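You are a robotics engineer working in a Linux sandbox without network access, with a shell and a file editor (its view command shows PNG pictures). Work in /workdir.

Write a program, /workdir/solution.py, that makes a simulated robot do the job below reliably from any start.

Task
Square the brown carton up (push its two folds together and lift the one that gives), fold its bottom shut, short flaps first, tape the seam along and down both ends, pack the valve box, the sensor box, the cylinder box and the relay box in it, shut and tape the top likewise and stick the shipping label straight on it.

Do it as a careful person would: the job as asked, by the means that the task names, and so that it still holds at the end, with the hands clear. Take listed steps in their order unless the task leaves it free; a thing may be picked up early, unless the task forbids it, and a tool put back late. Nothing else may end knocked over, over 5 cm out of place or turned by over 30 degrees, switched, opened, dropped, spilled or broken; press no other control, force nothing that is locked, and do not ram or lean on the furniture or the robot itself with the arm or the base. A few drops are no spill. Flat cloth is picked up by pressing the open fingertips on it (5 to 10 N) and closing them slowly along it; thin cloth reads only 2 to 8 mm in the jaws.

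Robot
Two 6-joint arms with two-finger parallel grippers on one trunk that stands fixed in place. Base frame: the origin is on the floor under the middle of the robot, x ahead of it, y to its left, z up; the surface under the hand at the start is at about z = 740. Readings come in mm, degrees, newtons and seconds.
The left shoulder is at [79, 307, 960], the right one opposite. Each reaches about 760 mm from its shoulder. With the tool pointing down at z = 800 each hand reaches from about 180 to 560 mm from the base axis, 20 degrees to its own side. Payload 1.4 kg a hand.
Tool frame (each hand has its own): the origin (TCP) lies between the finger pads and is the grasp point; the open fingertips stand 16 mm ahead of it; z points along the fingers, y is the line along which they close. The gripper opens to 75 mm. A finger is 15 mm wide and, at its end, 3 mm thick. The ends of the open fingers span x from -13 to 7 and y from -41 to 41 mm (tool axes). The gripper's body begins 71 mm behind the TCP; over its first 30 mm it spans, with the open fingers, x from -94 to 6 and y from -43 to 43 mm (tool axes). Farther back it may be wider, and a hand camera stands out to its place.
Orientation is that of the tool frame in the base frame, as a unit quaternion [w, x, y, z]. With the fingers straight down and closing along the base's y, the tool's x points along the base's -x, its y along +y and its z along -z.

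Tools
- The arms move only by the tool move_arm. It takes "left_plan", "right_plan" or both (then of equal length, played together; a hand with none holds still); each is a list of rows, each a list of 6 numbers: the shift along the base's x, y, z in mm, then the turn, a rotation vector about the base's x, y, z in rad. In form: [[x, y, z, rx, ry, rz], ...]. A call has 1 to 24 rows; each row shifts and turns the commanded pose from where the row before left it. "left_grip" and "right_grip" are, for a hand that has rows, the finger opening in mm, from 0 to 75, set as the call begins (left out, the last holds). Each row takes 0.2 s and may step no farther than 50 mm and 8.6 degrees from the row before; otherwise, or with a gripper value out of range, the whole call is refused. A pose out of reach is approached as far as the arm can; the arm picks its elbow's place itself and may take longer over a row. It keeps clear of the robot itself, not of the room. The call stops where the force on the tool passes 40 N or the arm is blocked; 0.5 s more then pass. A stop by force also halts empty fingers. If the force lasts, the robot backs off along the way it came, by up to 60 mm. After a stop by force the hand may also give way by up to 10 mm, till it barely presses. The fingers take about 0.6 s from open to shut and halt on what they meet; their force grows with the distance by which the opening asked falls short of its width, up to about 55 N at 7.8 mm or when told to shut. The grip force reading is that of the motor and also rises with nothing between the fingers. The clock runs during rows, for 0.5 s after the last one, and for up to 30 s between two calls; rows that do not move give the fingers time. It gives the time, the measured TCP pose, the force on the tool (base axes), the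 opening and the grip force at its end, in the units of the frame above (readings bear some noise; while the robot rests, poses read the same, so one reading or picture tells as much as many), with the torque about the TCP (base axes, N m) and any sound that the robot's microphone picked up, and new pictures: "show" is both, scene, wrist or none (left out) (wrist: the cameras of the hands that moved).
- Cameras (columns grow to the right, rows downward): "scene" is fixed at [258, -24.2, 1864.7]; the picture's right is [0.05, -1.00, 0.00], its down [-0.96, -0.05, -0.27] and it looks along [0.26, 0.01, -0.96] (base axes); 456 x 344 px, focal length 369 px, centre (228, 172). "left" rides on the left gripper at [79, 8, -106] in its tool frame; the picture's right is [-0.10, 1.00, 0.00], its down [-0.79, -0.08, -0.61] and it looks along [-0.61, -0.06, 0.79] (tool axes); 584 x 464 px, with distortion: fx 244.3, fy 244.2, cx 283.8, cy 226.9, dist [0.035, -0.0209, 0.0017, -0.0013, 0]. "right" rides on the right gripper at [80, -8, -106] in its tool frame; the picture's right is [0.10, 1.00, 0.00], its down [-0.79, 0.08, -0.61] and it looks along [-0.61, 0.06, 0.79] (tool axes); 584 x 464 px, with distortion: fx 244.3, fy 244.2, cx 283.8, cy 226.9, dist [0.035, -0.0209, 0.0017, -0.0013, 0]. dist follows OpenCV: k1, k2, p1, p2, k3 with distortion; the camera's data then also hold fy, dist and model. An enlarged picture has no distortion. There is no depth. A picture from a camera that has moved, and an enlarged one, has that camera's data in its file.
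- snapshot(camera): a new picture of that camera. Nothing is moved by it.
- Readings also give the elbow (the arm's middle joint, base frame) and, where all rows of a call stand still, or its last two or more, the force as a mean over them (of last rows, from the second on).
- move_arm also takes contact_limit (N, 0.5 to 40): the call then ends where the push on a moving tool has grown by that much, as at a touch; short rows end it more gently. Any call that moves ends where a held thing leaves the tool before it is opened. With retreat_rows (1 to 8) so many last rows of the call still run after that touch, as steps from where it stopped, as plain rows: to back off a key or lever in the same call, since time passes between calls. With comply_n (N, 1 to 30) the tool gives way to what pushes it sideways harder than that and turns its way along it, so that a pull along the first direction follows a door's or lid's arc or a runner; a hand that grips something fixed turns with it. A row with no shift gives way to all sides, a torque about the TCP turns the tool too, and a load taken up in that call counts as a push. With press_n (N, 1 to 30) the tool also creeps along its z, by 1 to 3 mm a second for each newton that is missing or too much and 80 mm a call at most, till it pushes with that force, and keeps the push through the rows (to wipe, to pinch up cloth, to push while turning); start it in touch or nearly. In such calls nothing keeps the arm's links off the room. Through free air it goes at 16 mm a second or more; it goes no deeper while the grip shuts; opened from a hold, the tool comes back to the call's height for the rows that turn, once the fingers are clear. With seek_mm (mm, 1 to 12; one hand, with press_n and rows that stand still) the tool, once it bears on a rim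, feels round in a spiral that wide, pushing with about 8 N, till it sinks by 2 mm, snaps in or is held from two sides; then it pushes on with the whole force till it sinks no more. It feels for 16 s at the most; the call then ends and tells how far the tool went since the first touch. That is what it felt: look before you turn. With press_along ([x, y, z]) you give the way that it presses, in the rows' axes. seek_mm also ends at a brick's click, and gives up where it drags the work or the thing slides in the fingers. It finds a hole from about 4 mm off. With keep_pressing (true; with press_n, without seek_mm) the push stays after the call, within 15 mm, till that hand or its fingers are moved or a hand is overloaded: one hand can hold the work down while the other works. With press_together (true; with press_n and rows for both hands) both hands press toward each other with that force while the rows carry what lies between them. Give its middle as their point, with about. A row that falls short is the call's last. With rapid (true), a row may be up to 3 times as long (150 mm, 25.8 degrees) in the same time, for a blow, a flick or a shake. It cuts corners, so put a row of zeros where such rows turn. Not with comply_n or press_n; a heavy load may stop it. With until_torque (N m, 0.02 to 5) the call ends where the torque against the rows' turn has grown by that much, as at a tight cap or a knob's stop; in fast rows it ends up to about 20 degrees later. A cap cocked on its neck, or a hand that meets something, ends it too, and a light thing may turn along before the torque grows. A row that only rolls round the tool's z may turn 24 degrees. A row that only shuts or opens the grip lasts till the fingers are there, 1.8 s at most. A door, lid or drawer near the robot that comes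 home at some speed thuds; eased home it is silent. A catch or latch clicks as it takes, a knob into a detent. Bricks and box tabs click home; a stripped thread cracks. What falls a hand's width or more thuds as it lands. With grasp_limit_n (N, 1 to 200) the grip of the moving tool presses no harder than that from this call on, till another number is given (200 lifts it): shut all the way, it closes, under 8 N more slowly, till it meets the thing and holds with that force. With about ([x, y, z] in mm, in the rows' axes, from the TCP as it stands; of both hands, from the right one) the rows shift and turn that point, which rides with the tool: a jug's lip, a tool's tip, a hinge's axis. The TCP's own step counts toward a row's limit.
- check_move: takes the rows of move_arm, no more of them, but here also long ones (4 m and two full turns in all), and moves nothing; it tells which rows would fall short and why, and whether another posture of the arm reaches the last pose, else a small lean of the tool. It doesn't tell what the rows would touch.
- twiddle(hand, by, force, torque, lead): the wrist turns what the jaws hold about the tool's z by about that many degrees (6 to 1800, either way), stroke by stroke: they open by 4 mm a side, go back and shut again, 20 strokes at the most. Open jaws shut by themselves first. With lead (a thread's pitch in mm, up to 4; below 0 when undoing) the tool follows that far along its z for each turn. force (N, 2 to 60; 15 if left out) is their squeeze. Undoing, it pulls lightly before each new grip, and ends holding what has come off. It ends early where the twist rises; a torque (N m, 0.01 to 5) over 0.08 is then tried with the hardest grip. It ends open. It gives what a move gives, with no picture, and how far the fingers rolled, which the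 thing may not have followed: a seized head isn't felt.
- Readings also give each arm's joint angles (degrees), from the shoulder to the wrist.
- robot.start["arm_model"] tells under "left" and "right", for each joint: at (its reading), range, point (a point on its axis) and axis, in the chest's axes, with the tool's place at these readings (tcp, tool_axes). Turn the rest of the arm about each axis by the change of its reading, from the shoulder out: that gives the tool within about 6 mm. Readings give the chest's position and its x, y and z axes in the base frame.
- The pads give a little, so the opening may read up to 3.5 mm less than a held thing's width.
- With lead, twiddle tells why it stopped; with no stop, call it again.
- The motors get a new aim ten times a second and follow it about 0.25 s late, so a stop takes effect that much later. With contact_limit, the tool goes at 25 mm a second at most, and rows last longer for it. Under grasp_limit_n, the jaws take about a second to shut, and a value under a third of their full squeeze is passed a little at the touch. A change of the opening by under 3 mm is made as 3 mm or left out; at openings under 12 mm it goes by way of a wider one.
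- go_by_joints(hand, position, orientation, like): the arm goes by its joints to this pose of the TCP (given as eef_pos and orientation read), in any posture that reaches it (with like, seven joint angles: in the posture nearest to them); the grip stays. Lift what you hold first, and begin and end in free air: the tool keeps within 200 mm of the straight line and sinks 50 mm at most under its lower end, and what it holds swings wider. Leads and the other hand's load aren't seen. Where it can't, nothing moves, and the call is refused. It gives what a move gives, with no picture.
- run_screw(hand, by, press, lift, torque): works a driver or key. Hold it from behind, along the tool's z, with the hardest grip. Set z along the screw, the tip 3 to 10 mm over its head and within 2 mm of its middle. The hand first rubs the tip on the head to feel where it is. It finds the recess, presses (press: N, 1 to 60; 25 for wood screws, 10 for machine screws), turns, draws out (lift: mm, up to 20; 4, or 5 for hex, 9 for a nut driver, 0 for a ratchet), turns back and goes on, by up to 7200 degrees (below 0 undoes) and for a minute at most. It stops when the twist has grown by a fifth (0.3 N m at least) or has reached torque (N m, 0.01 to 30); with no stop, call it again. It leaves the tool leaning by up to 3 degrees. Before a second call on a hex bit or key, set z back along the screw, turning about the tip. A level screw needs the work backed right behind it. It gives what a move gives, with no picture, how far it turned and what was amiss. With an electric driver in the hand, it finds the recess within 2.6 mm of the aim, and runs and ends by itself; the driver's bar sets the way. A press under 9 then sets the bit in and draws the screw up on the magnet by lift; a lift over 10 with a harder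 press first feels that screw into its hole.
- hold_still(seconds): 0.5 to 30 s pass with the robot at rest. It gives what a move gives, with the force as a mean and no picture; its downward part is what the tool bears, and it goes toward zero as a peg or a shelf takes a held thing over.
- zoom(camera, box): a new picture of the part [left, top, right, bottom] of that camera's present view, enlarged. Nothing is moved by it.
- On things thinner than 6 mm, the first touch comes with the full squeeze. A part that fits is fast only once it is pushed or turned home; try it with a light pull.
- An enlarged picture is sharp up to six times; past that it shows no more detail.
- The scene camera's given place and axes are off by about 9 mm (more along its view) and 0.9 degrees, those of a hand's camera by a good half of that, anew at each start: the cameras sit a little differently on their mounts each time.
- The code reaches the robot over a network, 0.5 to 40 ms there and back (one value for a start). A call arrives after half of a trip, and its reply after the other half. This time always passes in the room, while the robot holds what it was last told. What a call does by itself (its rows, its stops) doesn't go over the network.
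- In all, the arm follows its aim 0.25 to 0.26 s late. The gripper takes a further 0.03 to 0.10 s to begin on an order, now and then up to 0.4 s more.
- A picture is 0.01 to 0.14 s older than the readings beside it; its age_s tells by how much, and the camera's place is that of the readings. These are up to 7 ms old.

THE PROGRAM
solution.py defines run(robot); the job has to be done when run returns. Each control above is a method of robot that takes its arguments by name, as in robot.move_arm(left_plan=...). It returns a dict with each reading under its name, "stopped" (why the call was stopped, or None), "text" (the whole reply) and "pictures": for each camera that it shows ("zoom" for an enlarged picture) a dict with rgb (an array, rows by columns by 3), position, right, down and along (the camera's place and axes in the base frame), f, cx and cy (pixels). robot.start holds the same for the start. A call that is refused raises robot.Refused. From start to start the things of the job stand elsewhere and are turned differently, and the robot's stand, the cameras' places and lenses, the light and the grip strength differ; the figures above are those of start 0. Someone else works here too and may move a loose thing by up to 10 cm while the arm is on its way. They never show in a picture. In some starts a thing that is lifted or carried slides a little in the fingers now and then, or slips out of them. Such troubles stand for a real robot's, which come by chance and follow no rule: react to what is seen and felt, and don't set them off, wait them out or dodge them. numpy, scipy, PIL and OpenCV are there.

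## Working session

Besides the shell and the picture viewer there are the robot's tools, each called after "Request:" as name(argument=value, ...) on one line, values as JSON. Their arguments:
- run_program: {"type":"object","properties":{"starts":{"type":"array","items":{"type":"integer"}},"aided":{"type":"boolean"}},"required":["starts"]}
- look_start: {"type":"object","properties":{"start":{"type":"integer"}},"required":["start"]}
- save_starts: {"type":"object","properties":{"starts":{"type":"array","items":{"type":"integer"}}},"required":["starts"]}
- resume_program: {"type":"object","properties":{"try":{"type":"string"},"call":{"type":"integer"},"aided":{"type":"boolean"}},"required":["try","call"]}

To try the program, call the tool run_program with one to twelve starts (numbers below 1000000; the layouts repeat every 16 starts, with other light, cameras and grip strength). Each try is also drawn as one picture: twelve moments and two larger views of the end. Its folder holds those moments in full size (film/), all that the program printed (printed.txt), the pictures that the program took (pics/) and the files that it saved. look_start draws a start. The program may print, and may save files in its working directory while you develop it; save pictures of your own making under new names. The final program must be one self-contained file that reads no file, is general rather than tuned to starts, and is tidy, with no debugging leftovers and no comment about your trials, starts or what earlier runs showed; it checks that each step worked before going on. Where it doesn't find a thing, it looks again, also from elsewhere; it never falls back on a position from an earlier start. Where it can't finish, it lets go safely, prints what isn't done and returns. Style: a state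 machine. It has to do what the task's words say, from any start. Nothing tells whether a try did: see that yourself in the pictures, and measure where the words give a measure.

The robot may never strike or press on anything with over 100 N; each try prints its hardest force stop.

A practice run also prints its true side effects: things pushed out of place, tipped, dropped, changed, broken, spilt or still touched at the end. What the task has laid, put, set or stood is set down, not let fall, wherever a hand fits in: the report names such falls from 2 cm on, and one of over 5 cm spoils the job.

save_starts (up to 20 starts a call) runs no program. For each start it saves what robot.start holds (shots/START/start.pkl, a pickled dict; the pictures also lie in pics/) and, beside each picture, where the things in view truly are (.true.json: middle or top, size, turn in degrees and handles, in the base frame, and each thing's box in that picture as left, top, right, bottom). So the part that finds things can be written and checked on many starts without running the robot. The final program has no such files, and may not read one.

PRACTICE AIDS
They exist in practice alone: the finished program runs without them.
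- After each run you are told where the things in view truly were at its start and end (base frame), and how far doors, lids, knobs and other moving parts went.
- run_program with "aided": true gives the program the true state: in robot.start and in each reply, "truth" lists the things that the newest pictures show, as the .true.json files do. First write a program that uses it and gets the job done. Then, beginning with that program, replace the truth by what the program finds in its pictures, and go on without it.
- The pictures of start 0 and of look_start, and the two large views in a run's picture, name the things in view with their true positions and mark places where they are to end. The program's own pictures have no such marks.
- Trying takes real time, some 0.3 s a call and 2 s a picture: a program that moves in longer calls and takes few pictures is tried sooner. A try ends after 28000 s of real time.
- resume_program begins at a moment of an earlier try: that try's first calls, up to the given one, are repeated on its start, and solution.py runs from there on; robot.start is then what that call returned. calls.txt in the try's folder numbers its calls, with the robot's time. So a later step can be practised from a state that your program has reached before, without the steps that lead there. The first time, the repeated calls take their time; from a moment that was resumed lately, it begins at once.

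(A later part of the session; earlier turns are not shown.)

View /workdir/runs/081_start1/ends.png

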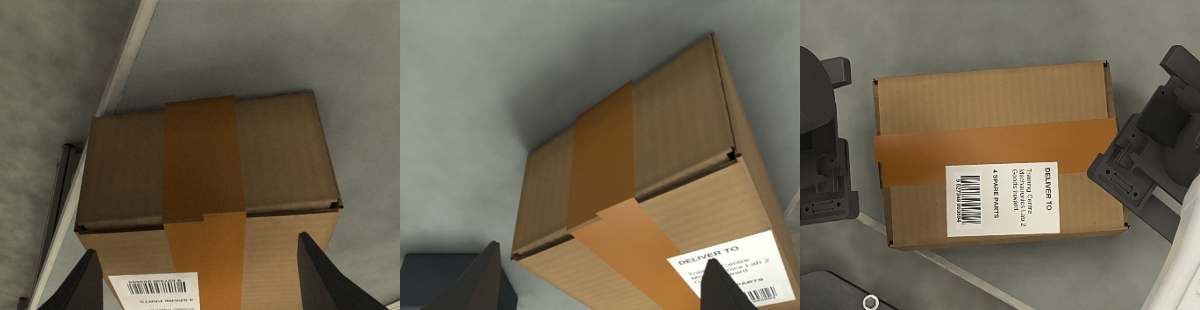

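```bash
cd /workdir; wc -l src/*.py harness.py; cat src/a_geometry.py src/b_arms.py
```

```text
   127 src/a_geometry.py
   214 src/b_arms.py
   287 src/c_things.py
   224 src/d_room.py
   362 src/e_strokes.py
   394 src/f_eyes.py
   629 src/g_job.py
   134 harness.py
  2371 total
import contextlib
import copy
import functools
import itertools
from collections import Counter
from typing import Callable, NamedTuple

import cv2
import numpy as np
from scipy import ndimage
from scipy.linalg import block_diag
from scipy.spatial import ConvexHull
from scipy.spatial.transform import Rotation

# ---------------------------------------------------------------- geometry (mm, base frame)

rad, deg, norm = np.radians, np.degrees, np.linalg.norm
ZERO = np.zeros(3)
AHEAD, LEFTWARD, UP = np.eye(3)
TABLE = 740.0


class Trouble(Exception):
    """A step did not work."""


def require(condition, complaint):
    if not condition:
        raise Trouble(complaint)


def vec(*a):
    return np.array(a, float)


def unit(v):
    return np.asarray(v, float) / norm(v)


def level(v):
    return unit(vec(v[0], v[1], 0))


def cross(a, b):
    return vec(a[1] * b[2] - a[2] * b[1], a[2] * b[0] - a[0] * b[2], a[0] * b[1] - a[1] * b[0])


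def wrap(angle, period=2 * np.pi):
    return (angle + period / 2) % period - period / 2


def heading(v):
    return np.arctan2(v[1], v[0])


def toward(a, b, degrees):
    """The direction a, turned by that many degrees toward b, which stands square to it."""
    return np.cos(rad(degrees)) * a + np.sin(rad(degrees)) * b


def rot(turn):
    return cv2.Rodrigues(np.asarray(turn, float))[0]


def rx(a):
    c, s = np.cos(a), np.sin(a)
    return np.array([[1, 0, 0], [0, c, -s], [0, s, c]])


def ry(a):
    c, s = np.cos(a), np.sin(a)
    return np.array([[c, 0, s], [0, 1, 0], [-s, 0, c]])


def rz(a):
    c, s = np.cos(a), np.sin(a)
    return np.array([[c, -s, 0], [s, c, 0], [0, 0, 1]])


def pose(p=ZERO, R=None):
    T = np.eye(4)
    T[:3, 3] = p
    if R is not None:
        T[:3, :3] = R
    return T


def frame(p, z, x=None, y=None):
    """The pose at p with that z, and its x (or y) as near as can be to the one given."""
    z = unit(z)
    x = cross(y, z) if x is None else x
    x = unit(x - z * (x @ z))
    return pose(p, np.column_stack([x, cross(z, x), z]))


def inv(T):
    return pose(-T[:3, :3].T @ T[:3, 3], T[:3, :3].T)


def apply(T, p):
    return np.asarray(p, float) @ T[:3, :3].T + T[:3, 3]


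def shifted(T, d):
    return pose(T[:3, 3] + d, T[:3, :3])


def turned(T, turn, about):
    return pose(about, rot(turn)) @ pose(-about) @ T


def turn_between(A, B):
    return Rotation.from_matrix(B[:3, :3] @ A[:3, :3].T).as_rotvec()


def blend(A, B, t):
    return pose(A[:3, 3] + t * (B[:3, 3] - A[:3, 3]), rot(t * turn_between(A, B)) @ A[:3, :3])


def span(A, B, mm, degrees):
    """How many steps of that size lie between two poses."""
    return max(norm(B[:3, 3] - A[:3, 3]) / mm, deg(norm(turn_between(A, B))) / degrees)


def fractions(steps):
    n = max(1, int(np.ceil(steps)))
    return np.arange(1, n + 1) / n
from a_geometry import *
# ---------------------------------------------------------------- the arms

SIDE = {"left": 1.0, "right": -1.0}
OTHER = {"left": "right", "right": "left"}
NOMINAL_BASE = {hand: vec(60, 300 * side, 960) for hand, side in SIDE.items()}
BASE = dict(NOMINAL_BASE)  # set right as the cameras learn where the arms truly stand
Q_LOW = rad([-148, -88, 2, -88, 2, -118])
Q_HIGH = rad([173, 118, 175, 88, 178, 118])
UPPER, FORE, FORE_BEND, WRIST = 264.0, np.hypot(245, 60), np.arctan2(60, 245), 74.0
TCP_OFFSET = vec(44, 0, 166.3)
TOOL_AT_ZERO = ry(np.pi / 2)
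TIP = vec(0, 0, 16)
STIFFNESS = vec(80, 80, 80, 10, 10, 10)  # N m per rad
FRICTION_LAG = rad([0.2, 0.75, 0.65, 0.62, 0.44, 0.4])


def chain(hand, q):
    """Elbow, two wrist points and the tool pose for six joint angles."""
    s = SIDE[hand]
    R = rz(-s * q[0])
    shoulder = BASE[hand] + 20 * R[:, 0]
    R = R @ ry(q[1])
    elbow = shoulder + UPPER * R[:, 2]
    R = R @ ry(q[2] - np.pi / 2)
    wrist = elbow + R @ vec(245, 0, 60)
    R = R @ ry(q[3])
    knuckle = wrist + WRIST * R[:, 0]
    R = R @ rz(s * (q[4] - np.pi / 2)) @ rx(-s * q[5]) @ TOOL_AT_ZERO
    return elbow, wrist, knuckle, pose(knuckle + R @ TCP_OFFSET, R)


def fk(hand, q):
    return chain(hand, q)[-1]


def ik(hand, T):
    """Joint angles for a tool pose, and their distance (rad) from the nearest limit; below 0 is out of reach."""
    s = SIDE[hand]
    w = T[:3, 3] - T[:3, :3] @ TCP_OFFSET - BASE[hand]
    swing = heading(w)
    M = rz(-swing) @ T[:3, :3] @ TOOL_AT_ZERO.T
    pitch = wrap(np.arctan2(-M[2, 0], M[0, 0]) - np.pi / 2) + np.pi / 2
    yaw = np.arcsin(min(1, max(-1, M[1, 0])))
    roll = np.arctan2(-M[1, 2], M[1, 1])
    r = np.hypot(w[0], w[1]) - 20 - WRIST * np.cos(pitch)
    z = w[2] + WRIST * np.sin(pitch)
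    c = (r * r + z * z - UPPER ** 2 - FORE ** 2) / (2 * UPPER * FORE)
    bend = np.arccos(min(1, max(-1, c)))
    lean = np.arctan2(r, z) - np.arctan2(FORE * np.sin(bend), UPPER + FORE * np.cos(bend))
    elbow = bend + FORE_BEND
    q = vec(-s * swing, lean, elbow, pitch - lean - elbow + np.pi / 2, np.pi / 2 + s * yaw, -s * roll)
    return q, min((q - Q_LOW).min(), (Q_HIGH - q).min(), 0.5 * (bend - 0.25) if c < 1 else 0.875 - c)


def joint_twists(hand, q):
    """How the hand moves (shift of the origin, turn) per rad of each joint."""
    s = SIDE[hand]
    elbow, wrist, knuckle, T = chain(hand, q)
    base, R = BASE[hand], rz(-s * q[0])
    axes = [-s * UP, R[:, 1], R[:, 1], R[:, 1], s * cross(knuckle - wrist, R[:, 1]) / WRIST, -s * T[:3, 2]]
    return np.hstack([np.cross([base, base + 20 * R[:, 0], elbow, wrist, knuckle, knuckle], axes), axes]).T


def jacobian(hand, q, point):
    """Motion (mm per rad of each joint) of a point given in the tool frame."""
    twists = joint_twists(hand, q)
    return twists[:3] + np.cross(twists[3:].T, apply(fk(hand, q), point)).T


def fingertips(p, z, x=None, y=None):
    """The tool pose that has the fingertips at p."""
    return frame(p, z, x, y) @ pose(-TIP)


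class Push(NamedTuple):
    """A tool pose, with the force that a point of the tool is to exert there."""
    pose: np.ndarray
    force: np.ndarray = ZERO
    at: np.ndarray = TIP


def as_push(goal):
    return goal if isinstance(goal, Push) else Push(goal)


def placed(W, way):
    return [Push(W @ goal.pose, W[:3, :3] @ goal.force, goal.at) for goal in map(as_push, way)]


class Arms:
    """Drives the soft arms, allowing for their joints' offsets, give and friction."""

    def __init__(self, robot):
        BASE.update(NOMINAL_BASE)
        self.robot = robot
        self.offset = {h: np.zeros(6) for h in SIDE}
        self.lead = {h: np.zeros(6) for h in SIDE}
        self.weight = {h: (0.0, ZERO) for h in SIDE}
        self.reply = robot.start
        self.sent, self.goal = {}, {}
        for hand in SIDE:
            self.start_afresh(hand)

    def reading(self, hand):
        w, x, y, z = self.reply[hand + "_orientation"]
        return pose(self.reply[hand + "_eef_pos"], Rotation.from_quat([x, y, z, w]).as_matrix())

    def angles(self, hand):
        return rad(np.delete(self.reply[hand + "_joint angles"], 2))

    def q(self, hand):
        return self.angles(hand) + self.offset[hand]

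    def now(self, hand):
        return fk(hand, self.q(hand))

    def tip(self, hand):
        return apply(self.now(hand), TIP)

    def opening(self, hand):
        return self.reply[hand + "_opening"]

    def pinching(self, hand):
        return self.opening(hand) > 1 and self.reply[hand + "_finger_force"] > 5

    def aim(self, hand):
        return self.goal[hand].pose

    def lag(self, hand):
        """What the hand's working point falls short of its goal."""
        goal = self.goal[hand]
        return apply(goal.pose, goal.at) - apply(self.now(hand), goal.at)

    def start_afresh(self, hand):
        """Takes it that the hand, free of outside force, has got to where it was told."""
        self.sent[hand] = ik(hand, shifted(self.reading(hand), BASE[hand] - NOMINAL_BASE[hand]))[0] + self.lead[hand]
        self.ease(hand)

    def ease(self, hand):
        self.goal[hand] = Push(self.now(hand))

    def give(self, hand, q, force, at):
        """How far the joints give under that force."""
        return jacobian(hand, q, at).T @ force / 1000 / STIFFNESS

    def allowance(self, hand, q):
        newtons, at = self.weight[hand]
        return self.give(hand, q, newtons * UP, at) + self.lead[hand] - self.offset[hand]

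    def exerted(self, hand, at=TIP):
        """The force that this point of the tool exerts, from how far the joints have given."""
        q = self.q(hand)
        given = self.sent[hand] - self.allowance(hand, q) - q
        return np.linalg.lstsq(np.array([self.give(hand, q, e, at) / FRICTION_LAG for e in np.eye(3)]).T, given / FRICTION_LAG, rcond=None)[0]

    def command(self, hand, goal):
        """The joint angles to ask for, so that the tool gets to the goal."""
        q, margin = ik(hand, goal.pose)
        before, margin_before = ik(hand, self.aim(hand))
        require(margin > min(margin_before, 0) - 0.05, f"the {hand} arm cannot reach")
        self.lead[hand] = np.clip(self.lead[hand] + 8 * (q - before), -FRICTION_LAG, FRICTION_LAG)
        self.goal[hand] = goal
        q = np.clip(q + self.give(hand, q, goal.force, goal.at) + self.allowance(hand, q), Q_LOW, Q_HIGH)
        q[2] = max(q[2], FORE_BEND + 0.2)
        return q

    def play(self, paths, grip=None, rapid=False, **options):
        """Plays goals, a row for each, both hands in step."""
        limit = (90, 24) if rapid else (49, 8.4)
        rows = {h: [] for h in paths}
        sent, kept = dict(self.sent), (dict(self.goal), dict(self.lead))
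        try:
            for k in range(max(map(len, paths.values()))):
                asked = {h: self.command(h, as_push(path[min(k, len(path) - 1)])) for h, path in paths.items()}
                legs = {h: (fk(h, sent[h]), fk(h, asked[h])) for h in paths}
                n = len(fractions(max(span(*leg, *limit) for leg in legs.values())))
                for h, (A, B) in legs.items():
                    rows[h] += [(np.r_[B[:3, 3] - A[:3, 3], turn_between(A, B)] / n).tolist()] * n
                sent.update(asked)
        except Trouble:
            self.goal, self.lead = kept
            raise
        self.sent = sent
        options.update({h + "_grip": float(opening) for h, opening in (grip or {}).items()}, **({"rapid": True} if rapid else {}))
        self.heard = ""
        for first in range(0, max(map(len, rows.values())), 24):
            self.reply = self.robot.move_arm(**{h + "_plan": r[first:first + 24] for h, r in rows.items()}, **options)
            text = self.reply["text"]
            self.heard += "".join(line for line in text.splitlines() if line.startswith("heard"))
            if self.reply["stopped"] or "out of reach" in text:
                for hand in paths:
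                    self.lead[hand] = np.zeros(6)
                    self.start_afresh(hand)
                raise Trouble(f"the arm was stopped ({self.reply['stopped'] or 'out of reach'})")

    def move(self, goals, mm=30, degrees=6, **options):
        """Moves straight through the goals, by about that much a row."""
        goals = {h: [as_push(g) for g in (way if isinstance(way, list) else [way])] for h, way in goals.items()}
        paths = {h: [self.goal[h]] for h in goals}
        for k in range(max(map(len, goals.values()))):
            legs = {h: (paths[h][-1], way[min(k, len(way) - 1)]) for h, way in goals.items()}
            steps = max(max(span(a.pose, b.pose, mm, degrees), norm(b.force - a.force) / 5) for a, b in legs.values())
            for h, (a, b) in legs.items():
                at = b.at if b.force.any() else a.at
                paths[h] += [Push(blend(a.pose, b.pose, t), a.force + t * (b.force - a.force), at) for t in fractions(steps)[:-1]] + [b]
        self.play({h: path[1:] for h, path in paths.items()}, **options)

    def grip(self, hand, opening, newtons=200):
        self.play({hand: [self.goal[hand]]}, {hand: opening}, grasp_limit_n=newtons)
        return self.opening(hand)

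    def wait(self, seconds=0.5):
        self.reply = self.robot.hold_still(seconds=seconds)
```

```bash
cd /workdir; cat src/c_things.py src/d_room.py
```

```text
from b_arms import *
# ---------------------------------------------------------------- the things

HALF_LENGTH, HALF_WIDTH, HALF_HEIGHT, BOARD, FLAP = 110.0, 75.0, 52.4, 3.4, 76.2
HINGE = {"left": 47.2, "right": 47.2, "front": 50.6, "back": 50.6}
TOP, BOTTOM = 1, -1
SHORT, LONG = ("left", "right"), ("front", "back")
SPRUNG = {SHORT: 58.0, LONG: 48.0}  # the angle to which a folded flap springs back
FLAPS = list(itertools.product(HINGE, (TOP, BOTTOM)))
BOXES = {"valve box": ("blue", 85, 45, 36), "sensor box": ("yellow", 80, 36, 28),
         "cylinder box": ("white", 125, 34, 32), "relay box": ("green", 50, 40, 34)}
ROLLER, ROLLER_RADIUS = vec(141, -50, 0), 12.5
LABEL = vec(52, 32, 0.2)
CHEST = ("chest", pose(vec(0, 0, 680)), vec(155, 450, 200))
MAST = ("mast", pose(vec(-45, 0, 1200)), vec(45, 45, 320))


class Part(NamedTuple):
    """A block, or a drum round its z."""
    name: str
    colour: str
    pose: np.ndarray
    half: np.ndarray
    drum: bool = False


class Thing:
    """What is known of a thing: its pose, the angles of its moving parts and, in a hand, its pose in the tool frame."""
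    name, balance, height = "", ZERO, 0.0
    range_x, grain, turns = (180, 820), 8.0, range(-180, 180, 8)  # where and how finely it is searched for
    stands_out_to, hollow = np.inf, 0.0

    def __init__(self):
        self.T, self.angles = None, np.zeros(0)
        self.hand, self.grasp = None, None

    @property
    def p(self):
        return self.T[:3, 3]

    @property
    def yaw(self):
        return heading(self.T[:3, 0])

    def at(self, T):
        twin = copy.copy(self)
        twin.T, twin.angles = T, self.angles.copy()
        return twin

    def become(self, twin):
        vars(self).update(vars(twin))

    def bent(self, changes):
        twin = self.at(self.T)
        twin.angles += changes
        return twin

    def play(self):
        """How far its angles may be from what is believed."""
        return self.angles

    def shapes(self):
        """How it may look by now, each led by a cost."""
        return [(0, self)]

    def at_rest(self):
        """Its pose, set level on the table; of one not yet found, across the middle of the table."""
        xy, yaw = ((450, -100), np.pi / 2) if self.T is None else (self.p[:2], self.yaw)
        return pose(vec(*xy, TABLE + self.height), rz(yaw))

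    def parts(self):
        raise NotImplementedError

    def blocks(self):
        return [(f"{self.name} {part.name}", self.T @ part.pose, part.half) for part in self.parts()]

    def balls(self):
        """Its shape in its own frame, as balls (x, y, z, radius)."""
        found = []
        for part in self.parts():
            radius = max(part.half.min(), 12)
            rows = [np.linspace(-1, 1, len(fractions(h / radius - 0.2))) * max(h - radius, 0) for h in part.half]
            found += [[*p, 1.15 * radius] for p in apply(part.pose, list(itertools.product(*rows)))]
        return np.array(found)


class Carton(Thing):
    """x runs to the left wall, y to the back wall, z to the top; the angles are the walls' and then the flaps'."""
    name, grain, turns, hollow = "carton", 12.0, range(-90, 90, 5), 55.0

    def __init__(self):
        super().__init__()
        self.angles, self.pushed = rad([2.0] + [0.0] * len(FLAPS)), False

    @property
    def squareness(self):
        return deg(self.angles[0])

    @property
    def quarters(self):
        """How it is rolled: 0 upright, 1 on its front wall, 2 bottom up, 3 on its back wall."""
        return round(np.arctan2(self.T[2, 1], self.T[2, 2]) / (np.pi / 2)) % 4

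    @property
    def upper(self):
        return BOTTOM if self.quarters == 2 else TOP

    def wall_at(self, pair, hand):
        """The wall of this pair that is on that hand's side; the far one counts as the left hand's."""
        return pair[(hand == "right") != (pair == LONG and self.upper == BOTTOM)]

    def flap(self, wall, end):
        return deg(self.angles[1 + FLAPS.index((wall, end))])

    def set_flaps(self, walls, end, degrees):
        self.angles[[1 + FLAPS.index((wall, end)) for wall in walls]] = rad(degrees)

    def parts(self):
        c, s = np.cos(self.angles[0]), np.sin(self.angles[0])
        walls = {"left": (HALF_LENGTH * AHEAD, vec(s, c, 0), HALF_WIDTH), "right": (-HALF_LENGTH * AHEAD, vec(-s, -c, 0), HALF_WIDTH),
                 "front": (HALF_WIDTH * vec(c, -s, 0), -LEFTWARD, HALF_LENGTH), "back": (HALF_WIDTH * vec(-c, s, 0), LEFTWARD, HALF_LENGTH)}
        parts = []
        for wall, (middle, out, half) in walls.items():
            plate = pose(middle + out * BOARD / 2, np.column_stack([cross(UP, out), UP, out]))
            parts.append(Part(f"{wall} wall", "brown", plate, vec(half, HINGE[wall], BOARD / 2)))
            for end in (TOP, BOTTOM):
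                R = rx(-end * rad(self.flap(wall, end)))
                swung = pose(end * (HINGE[wall] * LEFTWARD + FLAP / 2 * R[:, 1]), R)
                parts.append(Part(f"{wall} flap {end}", "brown", plate @ swung, vec(half - 3, FLAP / 2, BOARD / 2)))
        return parts

    def bent(self, changes):
        twin = self.opened(self.squareness + deg(changes[0]))
        twin.angles[1:] += changes[1:]
        return twin

    def play(self):
        if self.squareness < 4:
            return rad([0.2] + [0.5] * len(FLAPS))
        shut = max(self.flap("front", end) for end in (TOP, BOTTOM)) > 80
        return rad([2 if shut else 10] + [3 if self.flap(wall, end) < 20 else 7 if end == self.upper else 0.2 for wall, end in FLAPS])

    def shapes(self):
        if self.quarters == 1:
            return [(0, self.opened(degrees)) for degrees in (2, 14, 30, 45, 60, 75, 90) if self.pushed or degrees == 2]
        sprung = self.at(self.T)
        sprung.set_flaps(LONG, self.upper, min(self.flap("front", self.upper), SPRUNG[LONG]))
        return [(0, self), (0.02, sprung), (0.05, self.at(self.resting(self.p, self.yaw, self.quarters - 1)))]

    def at_rest(self):
        T = super().at_rest()
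        return self.resting(T[:3, 3], heading(T[:3, 0]), 1 if self.T is None else self.quarters)

    def resting(self, xy, yaw, quarters, lift=0.0):
        """Its pose there, so rolled, with its lowest edge that far over the table."""
        roll = quarters * np.pi / 2
        depth = max(HALF_HEIGHT * np.cos(roll), -(HINGE["front"] + FLAP) * np.cos(roll))
        depth += (HALF_WIDTH * np.sin(self.angles[0]) + BOARD) * abs(np.sin(roll))
        return pose(vec(xy[0], xy[1], TABLE + depth + lift), rz(yaw) @ rx(roll))

    def flight(self, spot, roll=1):
        """Its poses from here to the spot, rolling on by that many quarters."""
        swing = wrap(heading(spot[:3, 0]) - self.yaw)
        steps = [(t, 14 * roll) for t in np.linspace(0, 1, 7)] + [(1, -4)]
        return [self.resting(self.p + t * (spot[:3, 3] - self.p), self.yaw + t * swing, self.quarters + t * roll, lift) for t, lift in steps]

    def opened(self, degrees):
        """The carton on the same front wall, with its short walls raised so far."""
        def front(angle):
            return HALF_WIDTH * vec(np.cos(angle), -np.sin(angle), 0)
        twin = self.at(self.T @ pose(front(self.angles[0]) - front(rad(degrees))))
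        twin.angles[0] = rad(degrees)
        return twin

    def lid(self):
        """The work frame in the middle of its upper end."""
        return pose(self.p + HALF_HEIGHT * UP, rz(self.yaw))

    def fold(self):
        """The work frame on the table under its left fold, while it lies on its front wall."""
        p = self.p + (HALF_LENGTH + HALF_WIDTH * np.cos(self.angles[0])) * self.T[:3, 0]
        return pose(vec(p[0], p[1], TABLE), rz(self.yaw))


class Box(Thing):
    """Once it is packed, stowed is its pose in the frame of the carton's lid."""
    squeeze, weight, grain, turns = 25, 0.9, 6.0, range(-90, 90, 10)

    def __init__(self, name):
        super().__init__()
        self.name, self.colour, self.half = name, BOXES[name][0], vec(*BOXES[name][1:]) / 2
        self.stowed = None

    @property
    def width(self):
        return 2 * self.half[1]

    @property
    def height(self):
        return self.half[2]

    def parts(self):
        if self.colour == "white":
            return [Part("top", "white", pose(self.half * UP), vec(*self.half[:2], 0.2)), Part("sides", "", pose(), self.half)]
        return [Part("", self.colour, pose(), self.half)]

    def hold(self, x):
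        return vec(x, 0, max(self.half[2] - 7, 25 - self.half[2]))

    def holds(self):
        """Where the TCP may take it, the best first."""
        return [self.hold(x) for x in (0, -20, 20) if abs(x) < self.half[0] - 15]


class Gun(Thing):
    """x runs from the handle to the roller; it lies with z up."""
    name, squeeze, weight, width, balance = "tape gun", 200, 4.2, 24.0, vec(15, 0, 0)
    height = 29.0

    def parts(self):
        return [Part("roll", "orange", pose(vec(37, 9.5, 0)), vec(53, 53, 24), True),
                Part("hub", "red", pose(vec(37, 9.5, 24)), vec(37, 37, 0.5), True),
                Part("handle", "red", pose(vec(-89, -17, 0)), vec(63, 10.5, 14.5)),
                Part("roller", "dark", pose(ROLLER), vec(ROLLER_RADIUS, ROLLER_RADIUS, 26), True),
                Part("blade", "", pose(vec(112, -28, 0)), vec(20, 9, 27))]

    def holds(self):
        return [vec(-64, -17, -6), vec(-85, -17, -6)]


class Feeder(Thing):
    """x runs from the label's free end to the back; the angles tell how far the label lies aside (in 100 mm) and askew."""
    name, height = "feeder", 37.4

    def __init__(self):
        super().__init__()
        self.angles, self.loaded = np.zeros(3), True

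    def play(self):
        return vec(0.02, 0.04, 0.07)

    def offered(self):
        return pose(vec(100 * self.angles[0] - 31, 100 * self.angles[1], self.height + LABEL[2]), rz(self.angles[2]))

    def parts(self):
        return [Part("label", "white", self.offered(), LABEL)] * self.loaded + [Part("body", "dark", pose(vec(2, 0, 0)), vec(55, 60, self.height))]


class Board(Thing):
    """The picture board that leans at the back of the table; its origin is the middle of its foot, and y points to the robot."""
    name, range_x, grain, turns = "board", (540, 900), 7.0, range(-14, 15, 2)
    stands_out_to = 90.0
    lean = pose(R=rx(rad(15)))

    def parts(self):
        return [Part("", "white", self.lean @ pose(vec(0, 0, 200)), vec(212, 0.5, 200))]

    def blocks(self):
        return [("board", self.T @ self.lean @ pose(vec(0, -50, 200)), vec(225, 50, 200))]


class Label(Thing):
    """x runs away from its free end."""
    name, weight, width, height = "label", 0.0, 0.0, 2 * HALF_HEIGHT

    def parts(self):
        return [Part("", "white", pose(), LABEL)]


class World:
    """The things and the table's near and left edges."""

    def __init__(self):
        self.carton, self.gun, self.feeder, self.label, self.board = Carton(), Gun(), Feeder(), Label(), Board()
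        self.boxes = [Box(name) for name in BOXES]
        self.things = [self.carton, self.gun, self.feeder, self.label, *self.boxes]
        self.near, self.left = 0.0, 0.0

    def known(self):
        return [thing for thing in self.things if thing.T is not None]

    def held(self, hand):
        return next((thing for thing in self.things if thing.hand == hand), None)

    def blocks(self):
        blocks = [("table", pose(vec(700, 0, TABLE - 100)), vec(520, 1500, 100)), CHEST, MAST]
        return blocks + [block for thing in [self.board, *self.things] if thing.T is not None and not thing.hand for block in thing.blocks()]
from c_things import *
# ---------------------------------------------------------------- keeping clear of things

# The hand as balls (x, y, z, radius) in the tool frame.
FINGER = np.array([[2, 1, 12, 4], [-7, 1, 12, 4], [0, 1, -5, 6], [-20, 1, -5, 6], [-3, 4, -26, 9], [-38, 4, -28, 9]]
                  + [[x, 7, -56, 14] for x in (-8, -45, -80)], float)
PALM = np.array([[x, y, -80, 15] for x in (-8, -44, -80) for y in (-29, 29)]
                + [[-44, 0, -105, 30], [-44, 0, -135, 30], [-44, 0, -166, 33],
                   [12, 0, -124, 8], [32, 0, -124, 8], [54, 0, -124, 8], [86, 0, -121, 19]], float)
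FOREARM = np.array([[245, 0, 60, 42], [195, 0, 60, 42], [145, 0, 60, 38], [95, 0, 60, 42]]
                   + [[x, y, z, 48] for x, z in ((40, 45), (0, 0)) for y in (-18, 18)], float)
SWEEP = vec(450, 450, 400, 250, 180, 120)  # mm that the hand moves per rad of each joint


def arm_balls(hand, q, opening):
    """The arm as balls; those of the fingers come first."""
    elbow, wrist, knuckle, T = chain(hand, q)
    finger = FINGER + vec(0, opening / 2, 0, 0)
    balls = np.vstack([finger, finger * vec(1, -1, 1, 1), PALM])
    balls[:, :3] = apply(T, balls[:, :3])
    forearm = pose(elbow, rz(-SIDE[hand] * q[0]) @ ry(q[1] + q[2] - np.pi / 2))
    motor = knuckle + 68 * cross(knuckle - wrist, forearm[:3, 1]) / WRIST
    upper_arm = [[*(elbow + t * (BASE[hand] - elbow)), 40] for t in (0.3, 0.6, 0.9)]
    return np.vstack([balls, [*motor, 38], moved_balls(forearm, FOREARM), upper_arm])


def moved_balls(T, balls):
    return np.column_stack([apply(T, balls[:, :3]), balls[:, 3]])


def ball_gap(a, b):
    return (norm(a[:, None, :3] - b[None, :, :3], axis=2) - a[:, None, 3] - b[None, :, 3]).min()


def block_gaps(poses, halves, balls):
    """The distance of each ball (columns) from each block (rows)."""
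    d = np.abs((balls[None, :, :3] - poses[:, None, :3, 3]) @ poses[:, :3, :3]) - halves[:, None]
    return norm(np.maximum(d, 0), axis=2) + np.minimum(d.max(2), 0) - balls[:, 3]


class Room:
    """Blocks (name, pose, half sizes) to keep clear of; the fingers may touch those named in touch."""

    def __init__(self, blocks, touch=(), ignore=()):
        self.names, poses, halves = zip(*(b for b in blocks if not b[0].startswith(ignore)))
        self.poses, self.halves = np.array(poses), np.array(halves)
        self.touched = [k for k, name in enumerate(self.names) if name.startswith(touch)]

    def arrays(self):
        return self.poses, self.halves

    def gaps(self, balls):
        gaps = block_gaps(self.poses, self.halves, balls)
        gaps[self.touched, :2 * len(FINGER)] = np.inf
        return gaps.min(1)

    def gap(self, balls):
        return self.gaps(balls).min()


class Stroke(NamedTuple):
    """Something for the hands to do: make turns any of the (cost, ...) options into their ways in the work frame.

    load is what the hand carries, as balls in the tool frame; rest holds the balls of the other arm if that is at work too;
    blocks are those to keep clear of besides the world's.
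    """
    what: str
    frame: np.ndarray
    options: list
    make: Callable
    grip: dict
    touch: tuple = ()
    ignore: tuple = ()
    load: np.ndarray = np.zeros((0, 4))
    rest: tuple = ()
    blocks: tuple = ()

    def ways(self, option=()):
        return {hand: placed(self.frame, way) for hand, way in self.make(*option).items()}

    def balls(self, hand, q):
        balls = arm_balls(hand, q, self.grip.get(hand, 45))
        return np.vstack([balls, moved_balls(fk(hand, q), self.load)]) if len(self.load) else balls

    def swept(self, option=()):
        return np.vstack([self.balls(hand, ik(hand, goal.pose)[0]) for hand, way in self.ways(option).items() for goal in way])


class Mover:
    """Chooses and drives paths that are in reach and clear of the room and of the other arm."""

    def __init__(self, arms, world):
        self.arms, self.world = arms, world
        self.shapes = {thing.name: thing.balls() for thing in world.things}
        self.dice = np.random.default_rng(0)

    def balls(self, hand, q=None, opening=None):
        q = self.arms.q(hand) if q is None else q
        balls = arm_balls(hand, q, self.arms.opening(hand) if opening is None else opening)
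        load = self.world.held(hand)
        return np.vstack([balls, moved_balls(fk(hand, q) @ load.grasp, self.shapes[load.name])]) if load else balls

    def room(self, stroke, ignore=()):
        return Room([*self.world.blocks(), *stroke.blocks], stroke.touch, stroke.ignore + ignore)

    def slack(self, stroke, option, room, enough=-np.inf):
        """The least room (mm) for the arms in a stroke; a degree short of a joint's limit counts as 2 mm."""
        ways = stroke.ways(option)
        least, joints = np.inf, {h: [] for h in ways}
        for hand, way in ways.items():
            for goal in way:
                q, margin = ik(hand, goal.pose)
                joints[hand].append(q)
                least = min(least, 2 * deg(margin) - (30 if margin < 0 else 0))
                if least < enough:
                    return least
        for k in range(max(map(len, ways.values()))):
            both = [stroke.balls(h, qs[min(k, len(qs) - 1)]) for h, qs in joints.items()]
            least = min(least, *map(room.gap, both))
            if len(both) + len(stroke.rest) == 2:
                least = min(least, ball_gap(*both, *stroke.rest) - 10)
            if least < enough:
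                break
        return least

    def best(self, stroke, need=0.0, plenty=20.0, ignore=()):
        """The stroke's option that leaves the most room less its cost; None if none leaves enough."""
        room = self.room(stroke, ignore)
        top, chosen = -np.inf, None
        for cost, *option in sorted(stroke.options, key=lambda o: o[0]):
            if plenty - cost <= top:
                break
            slack = self.slack(stroke, option, room, max(top + cost, need))
            if slack >= need and min(slack, plenty) - cost > top:
                top, chosen = min(slack, plenty) - cost, option
        return chosen

    def can(self, stroke, need=5.0, ignore=()):
        return self.best(stroke, need, need, ignore=ignore) is not None

    def choose(self, stroke):
        for need in (5, -4):
            if (chosen := self.best(stroke, need)) is not None:
                return chosen
        raise Trouble(f"no clear way to {stroke.what}")

    def low_parts(self, stroke, ignore):
        """Blocks round those parts of the arms that come near the table in a stroke."""
        balls = stroke.swept(self.best(stroke, -np.inf, ignore=ignore))
        return [("arm", pose(ball[:3]), np.full(3, ball[3] + 8)) for ball in balls if ball[2] - ball[3] < TABLE + 50]

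    def route(self, goals, room, openings):
        """Joint waypoints (hands by joints) that take these hands to their goals together, or None."""
        hands = list(goals)
        rest = [self.balls(h) for h in SIDE if h not in goals]
        first = np.array([ik(h, self.arms.aim(h))[0] for h in hands])
        last = np.array([ik(h, goals[h])[0] for h in hands])

        def room_at(qs):
            both = [self.balls(h, q, openings.get(h)) for h, q in zip(hands, qs)]
            apart = ball_gap(*both, *rest) - 10
            return np.array([[*room.gaps(balls), apart] for balls in both]), np.array([balls[0, :3] for balls in both])

        ends = [room_at(first), room_at(last)]

        def clear(a, b):
            for t in self.dice.permutation(fractions(np.abs((b - a) * SWEEP).sum(1).max() / 25 + 1)):
                gaps, tips = room_at(a + t * (b - a))
                wanted = 25.0
                for end_gaps, end_tips in ends:
                    wanted = np.minimum(wanted, np.minimum(end_gaps - 3, 0.7 * end_gaps) + 0.15 * norm(tips - end_tips, axis=1, keepdims=True))
                if (gaps < wanted).any():
                    return False
            return True

        def near(qs, spread):
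            found = []
            for hand, q in zip(hands, qs):
                T = fk(hand, q)
                shift = self.dice.normal(0, spread / 2, 3) + self.dice.uniform(0, spread) * UP - self.dice.uniform(0, spread) * T[:3, 2]
                found.append(ik(hand, shifted(T, shift))[0] + self.dice.normal(0, spread / 500, 6) * vec(0, 0, 0, 1, 1, 1))
            return np.clip(found, Q_LOW + vec(0.1, 0.1, 0.5, 0.1, 0.15, 0.1), Q_HIGH - 0.15)

        if clear(first, last):
            return [first, last]
        for spread in (50, 100, 160, 240, 320)[:5 if rest else 2]:
            ways = [[first, near(first + t * (last - first), spread), last] for t in self.dice.uniform(0, 1, 25)]
            ways += [[first, near(first, spread), near(last, spread), last] for _ in range(45 if rest else 10)]
            for way in sorted(ways, key=lambda w: norm(np.diff(w, axis=0) * SWEEP, axis=2).sum()):
                if all(clear(a, b) for a, b in zip(way, way[1:])):
                    return way
        return None

    def travel(self, goals, grip=None):
        """Takes the hands through free air to their goals, together if that is clear, else in turn; jaws shut first and open last."""
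        grip = grip or {}
        goals = {h: T for h, T in goals.items() if h in grip or span(T, self.arms.aim(h), 1, 1) > 1}
        require(all(ik(h, T)[1] > -0.02 for h, T in goals.items()), "a hand's goal is out of reach")
        room = Room(self.world.blocks())
        wider = {h: opening for h, opening in grip.items() if opening > self.arms.opening(h) + 3}
        narrower = {h: opening for h, opening in grip.items() if h not in wider}
        while goals:
            in_turn = sorted(goals, key=lambda h: -ball_gap(self.balls(h, ik(h, goals[h])[0]), self.balls(OTHER[h])))
            for hands in dict.fromkeys([tuple(goals), *((h,) for h in in_turn)]):
                way = self.route({h: goals[h] for h in hands}, room, narrower)
                if way is not None:
                    break
            require(way is not None, "no clear route for the arm")
            self.drive(hands, way, {h: narrower[h] for h in hands if h in narrower})
            goals = {h: T for h, T in goals.items() if h not in hands}
        if wider:
            self.arms.play({h: [self.arms.aim(h)] for h in wider}, wider)

    def drive(self, hands, way, grip):
        loaded = any(map(self.world.held, hands))
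        pace = (40, 7.5) if loaded else (60, 15)
        paths = {h: [] for h in hands}
        for a, b in zip(way, way[1:]):
            marks = [[fk(h, q) for h, q in zip(hands, a + t * (b - a))] for t in np.linspace(0, 1, 5)]
            steps = sum(max(span(A, B, *pace) for A, B in zip(u, v)) for u, v in zip(marks, marks[1:]))
            for t in fractions(steps + 0.7):
                for h, q in zip(hands, a + (t - 0.1 * np.sin(2 * np.pi * t)) * (b - a)):
                    paths[h].append(fk(h, q))
        self.arms.play(paths, grip, rapid=not loaded)
```

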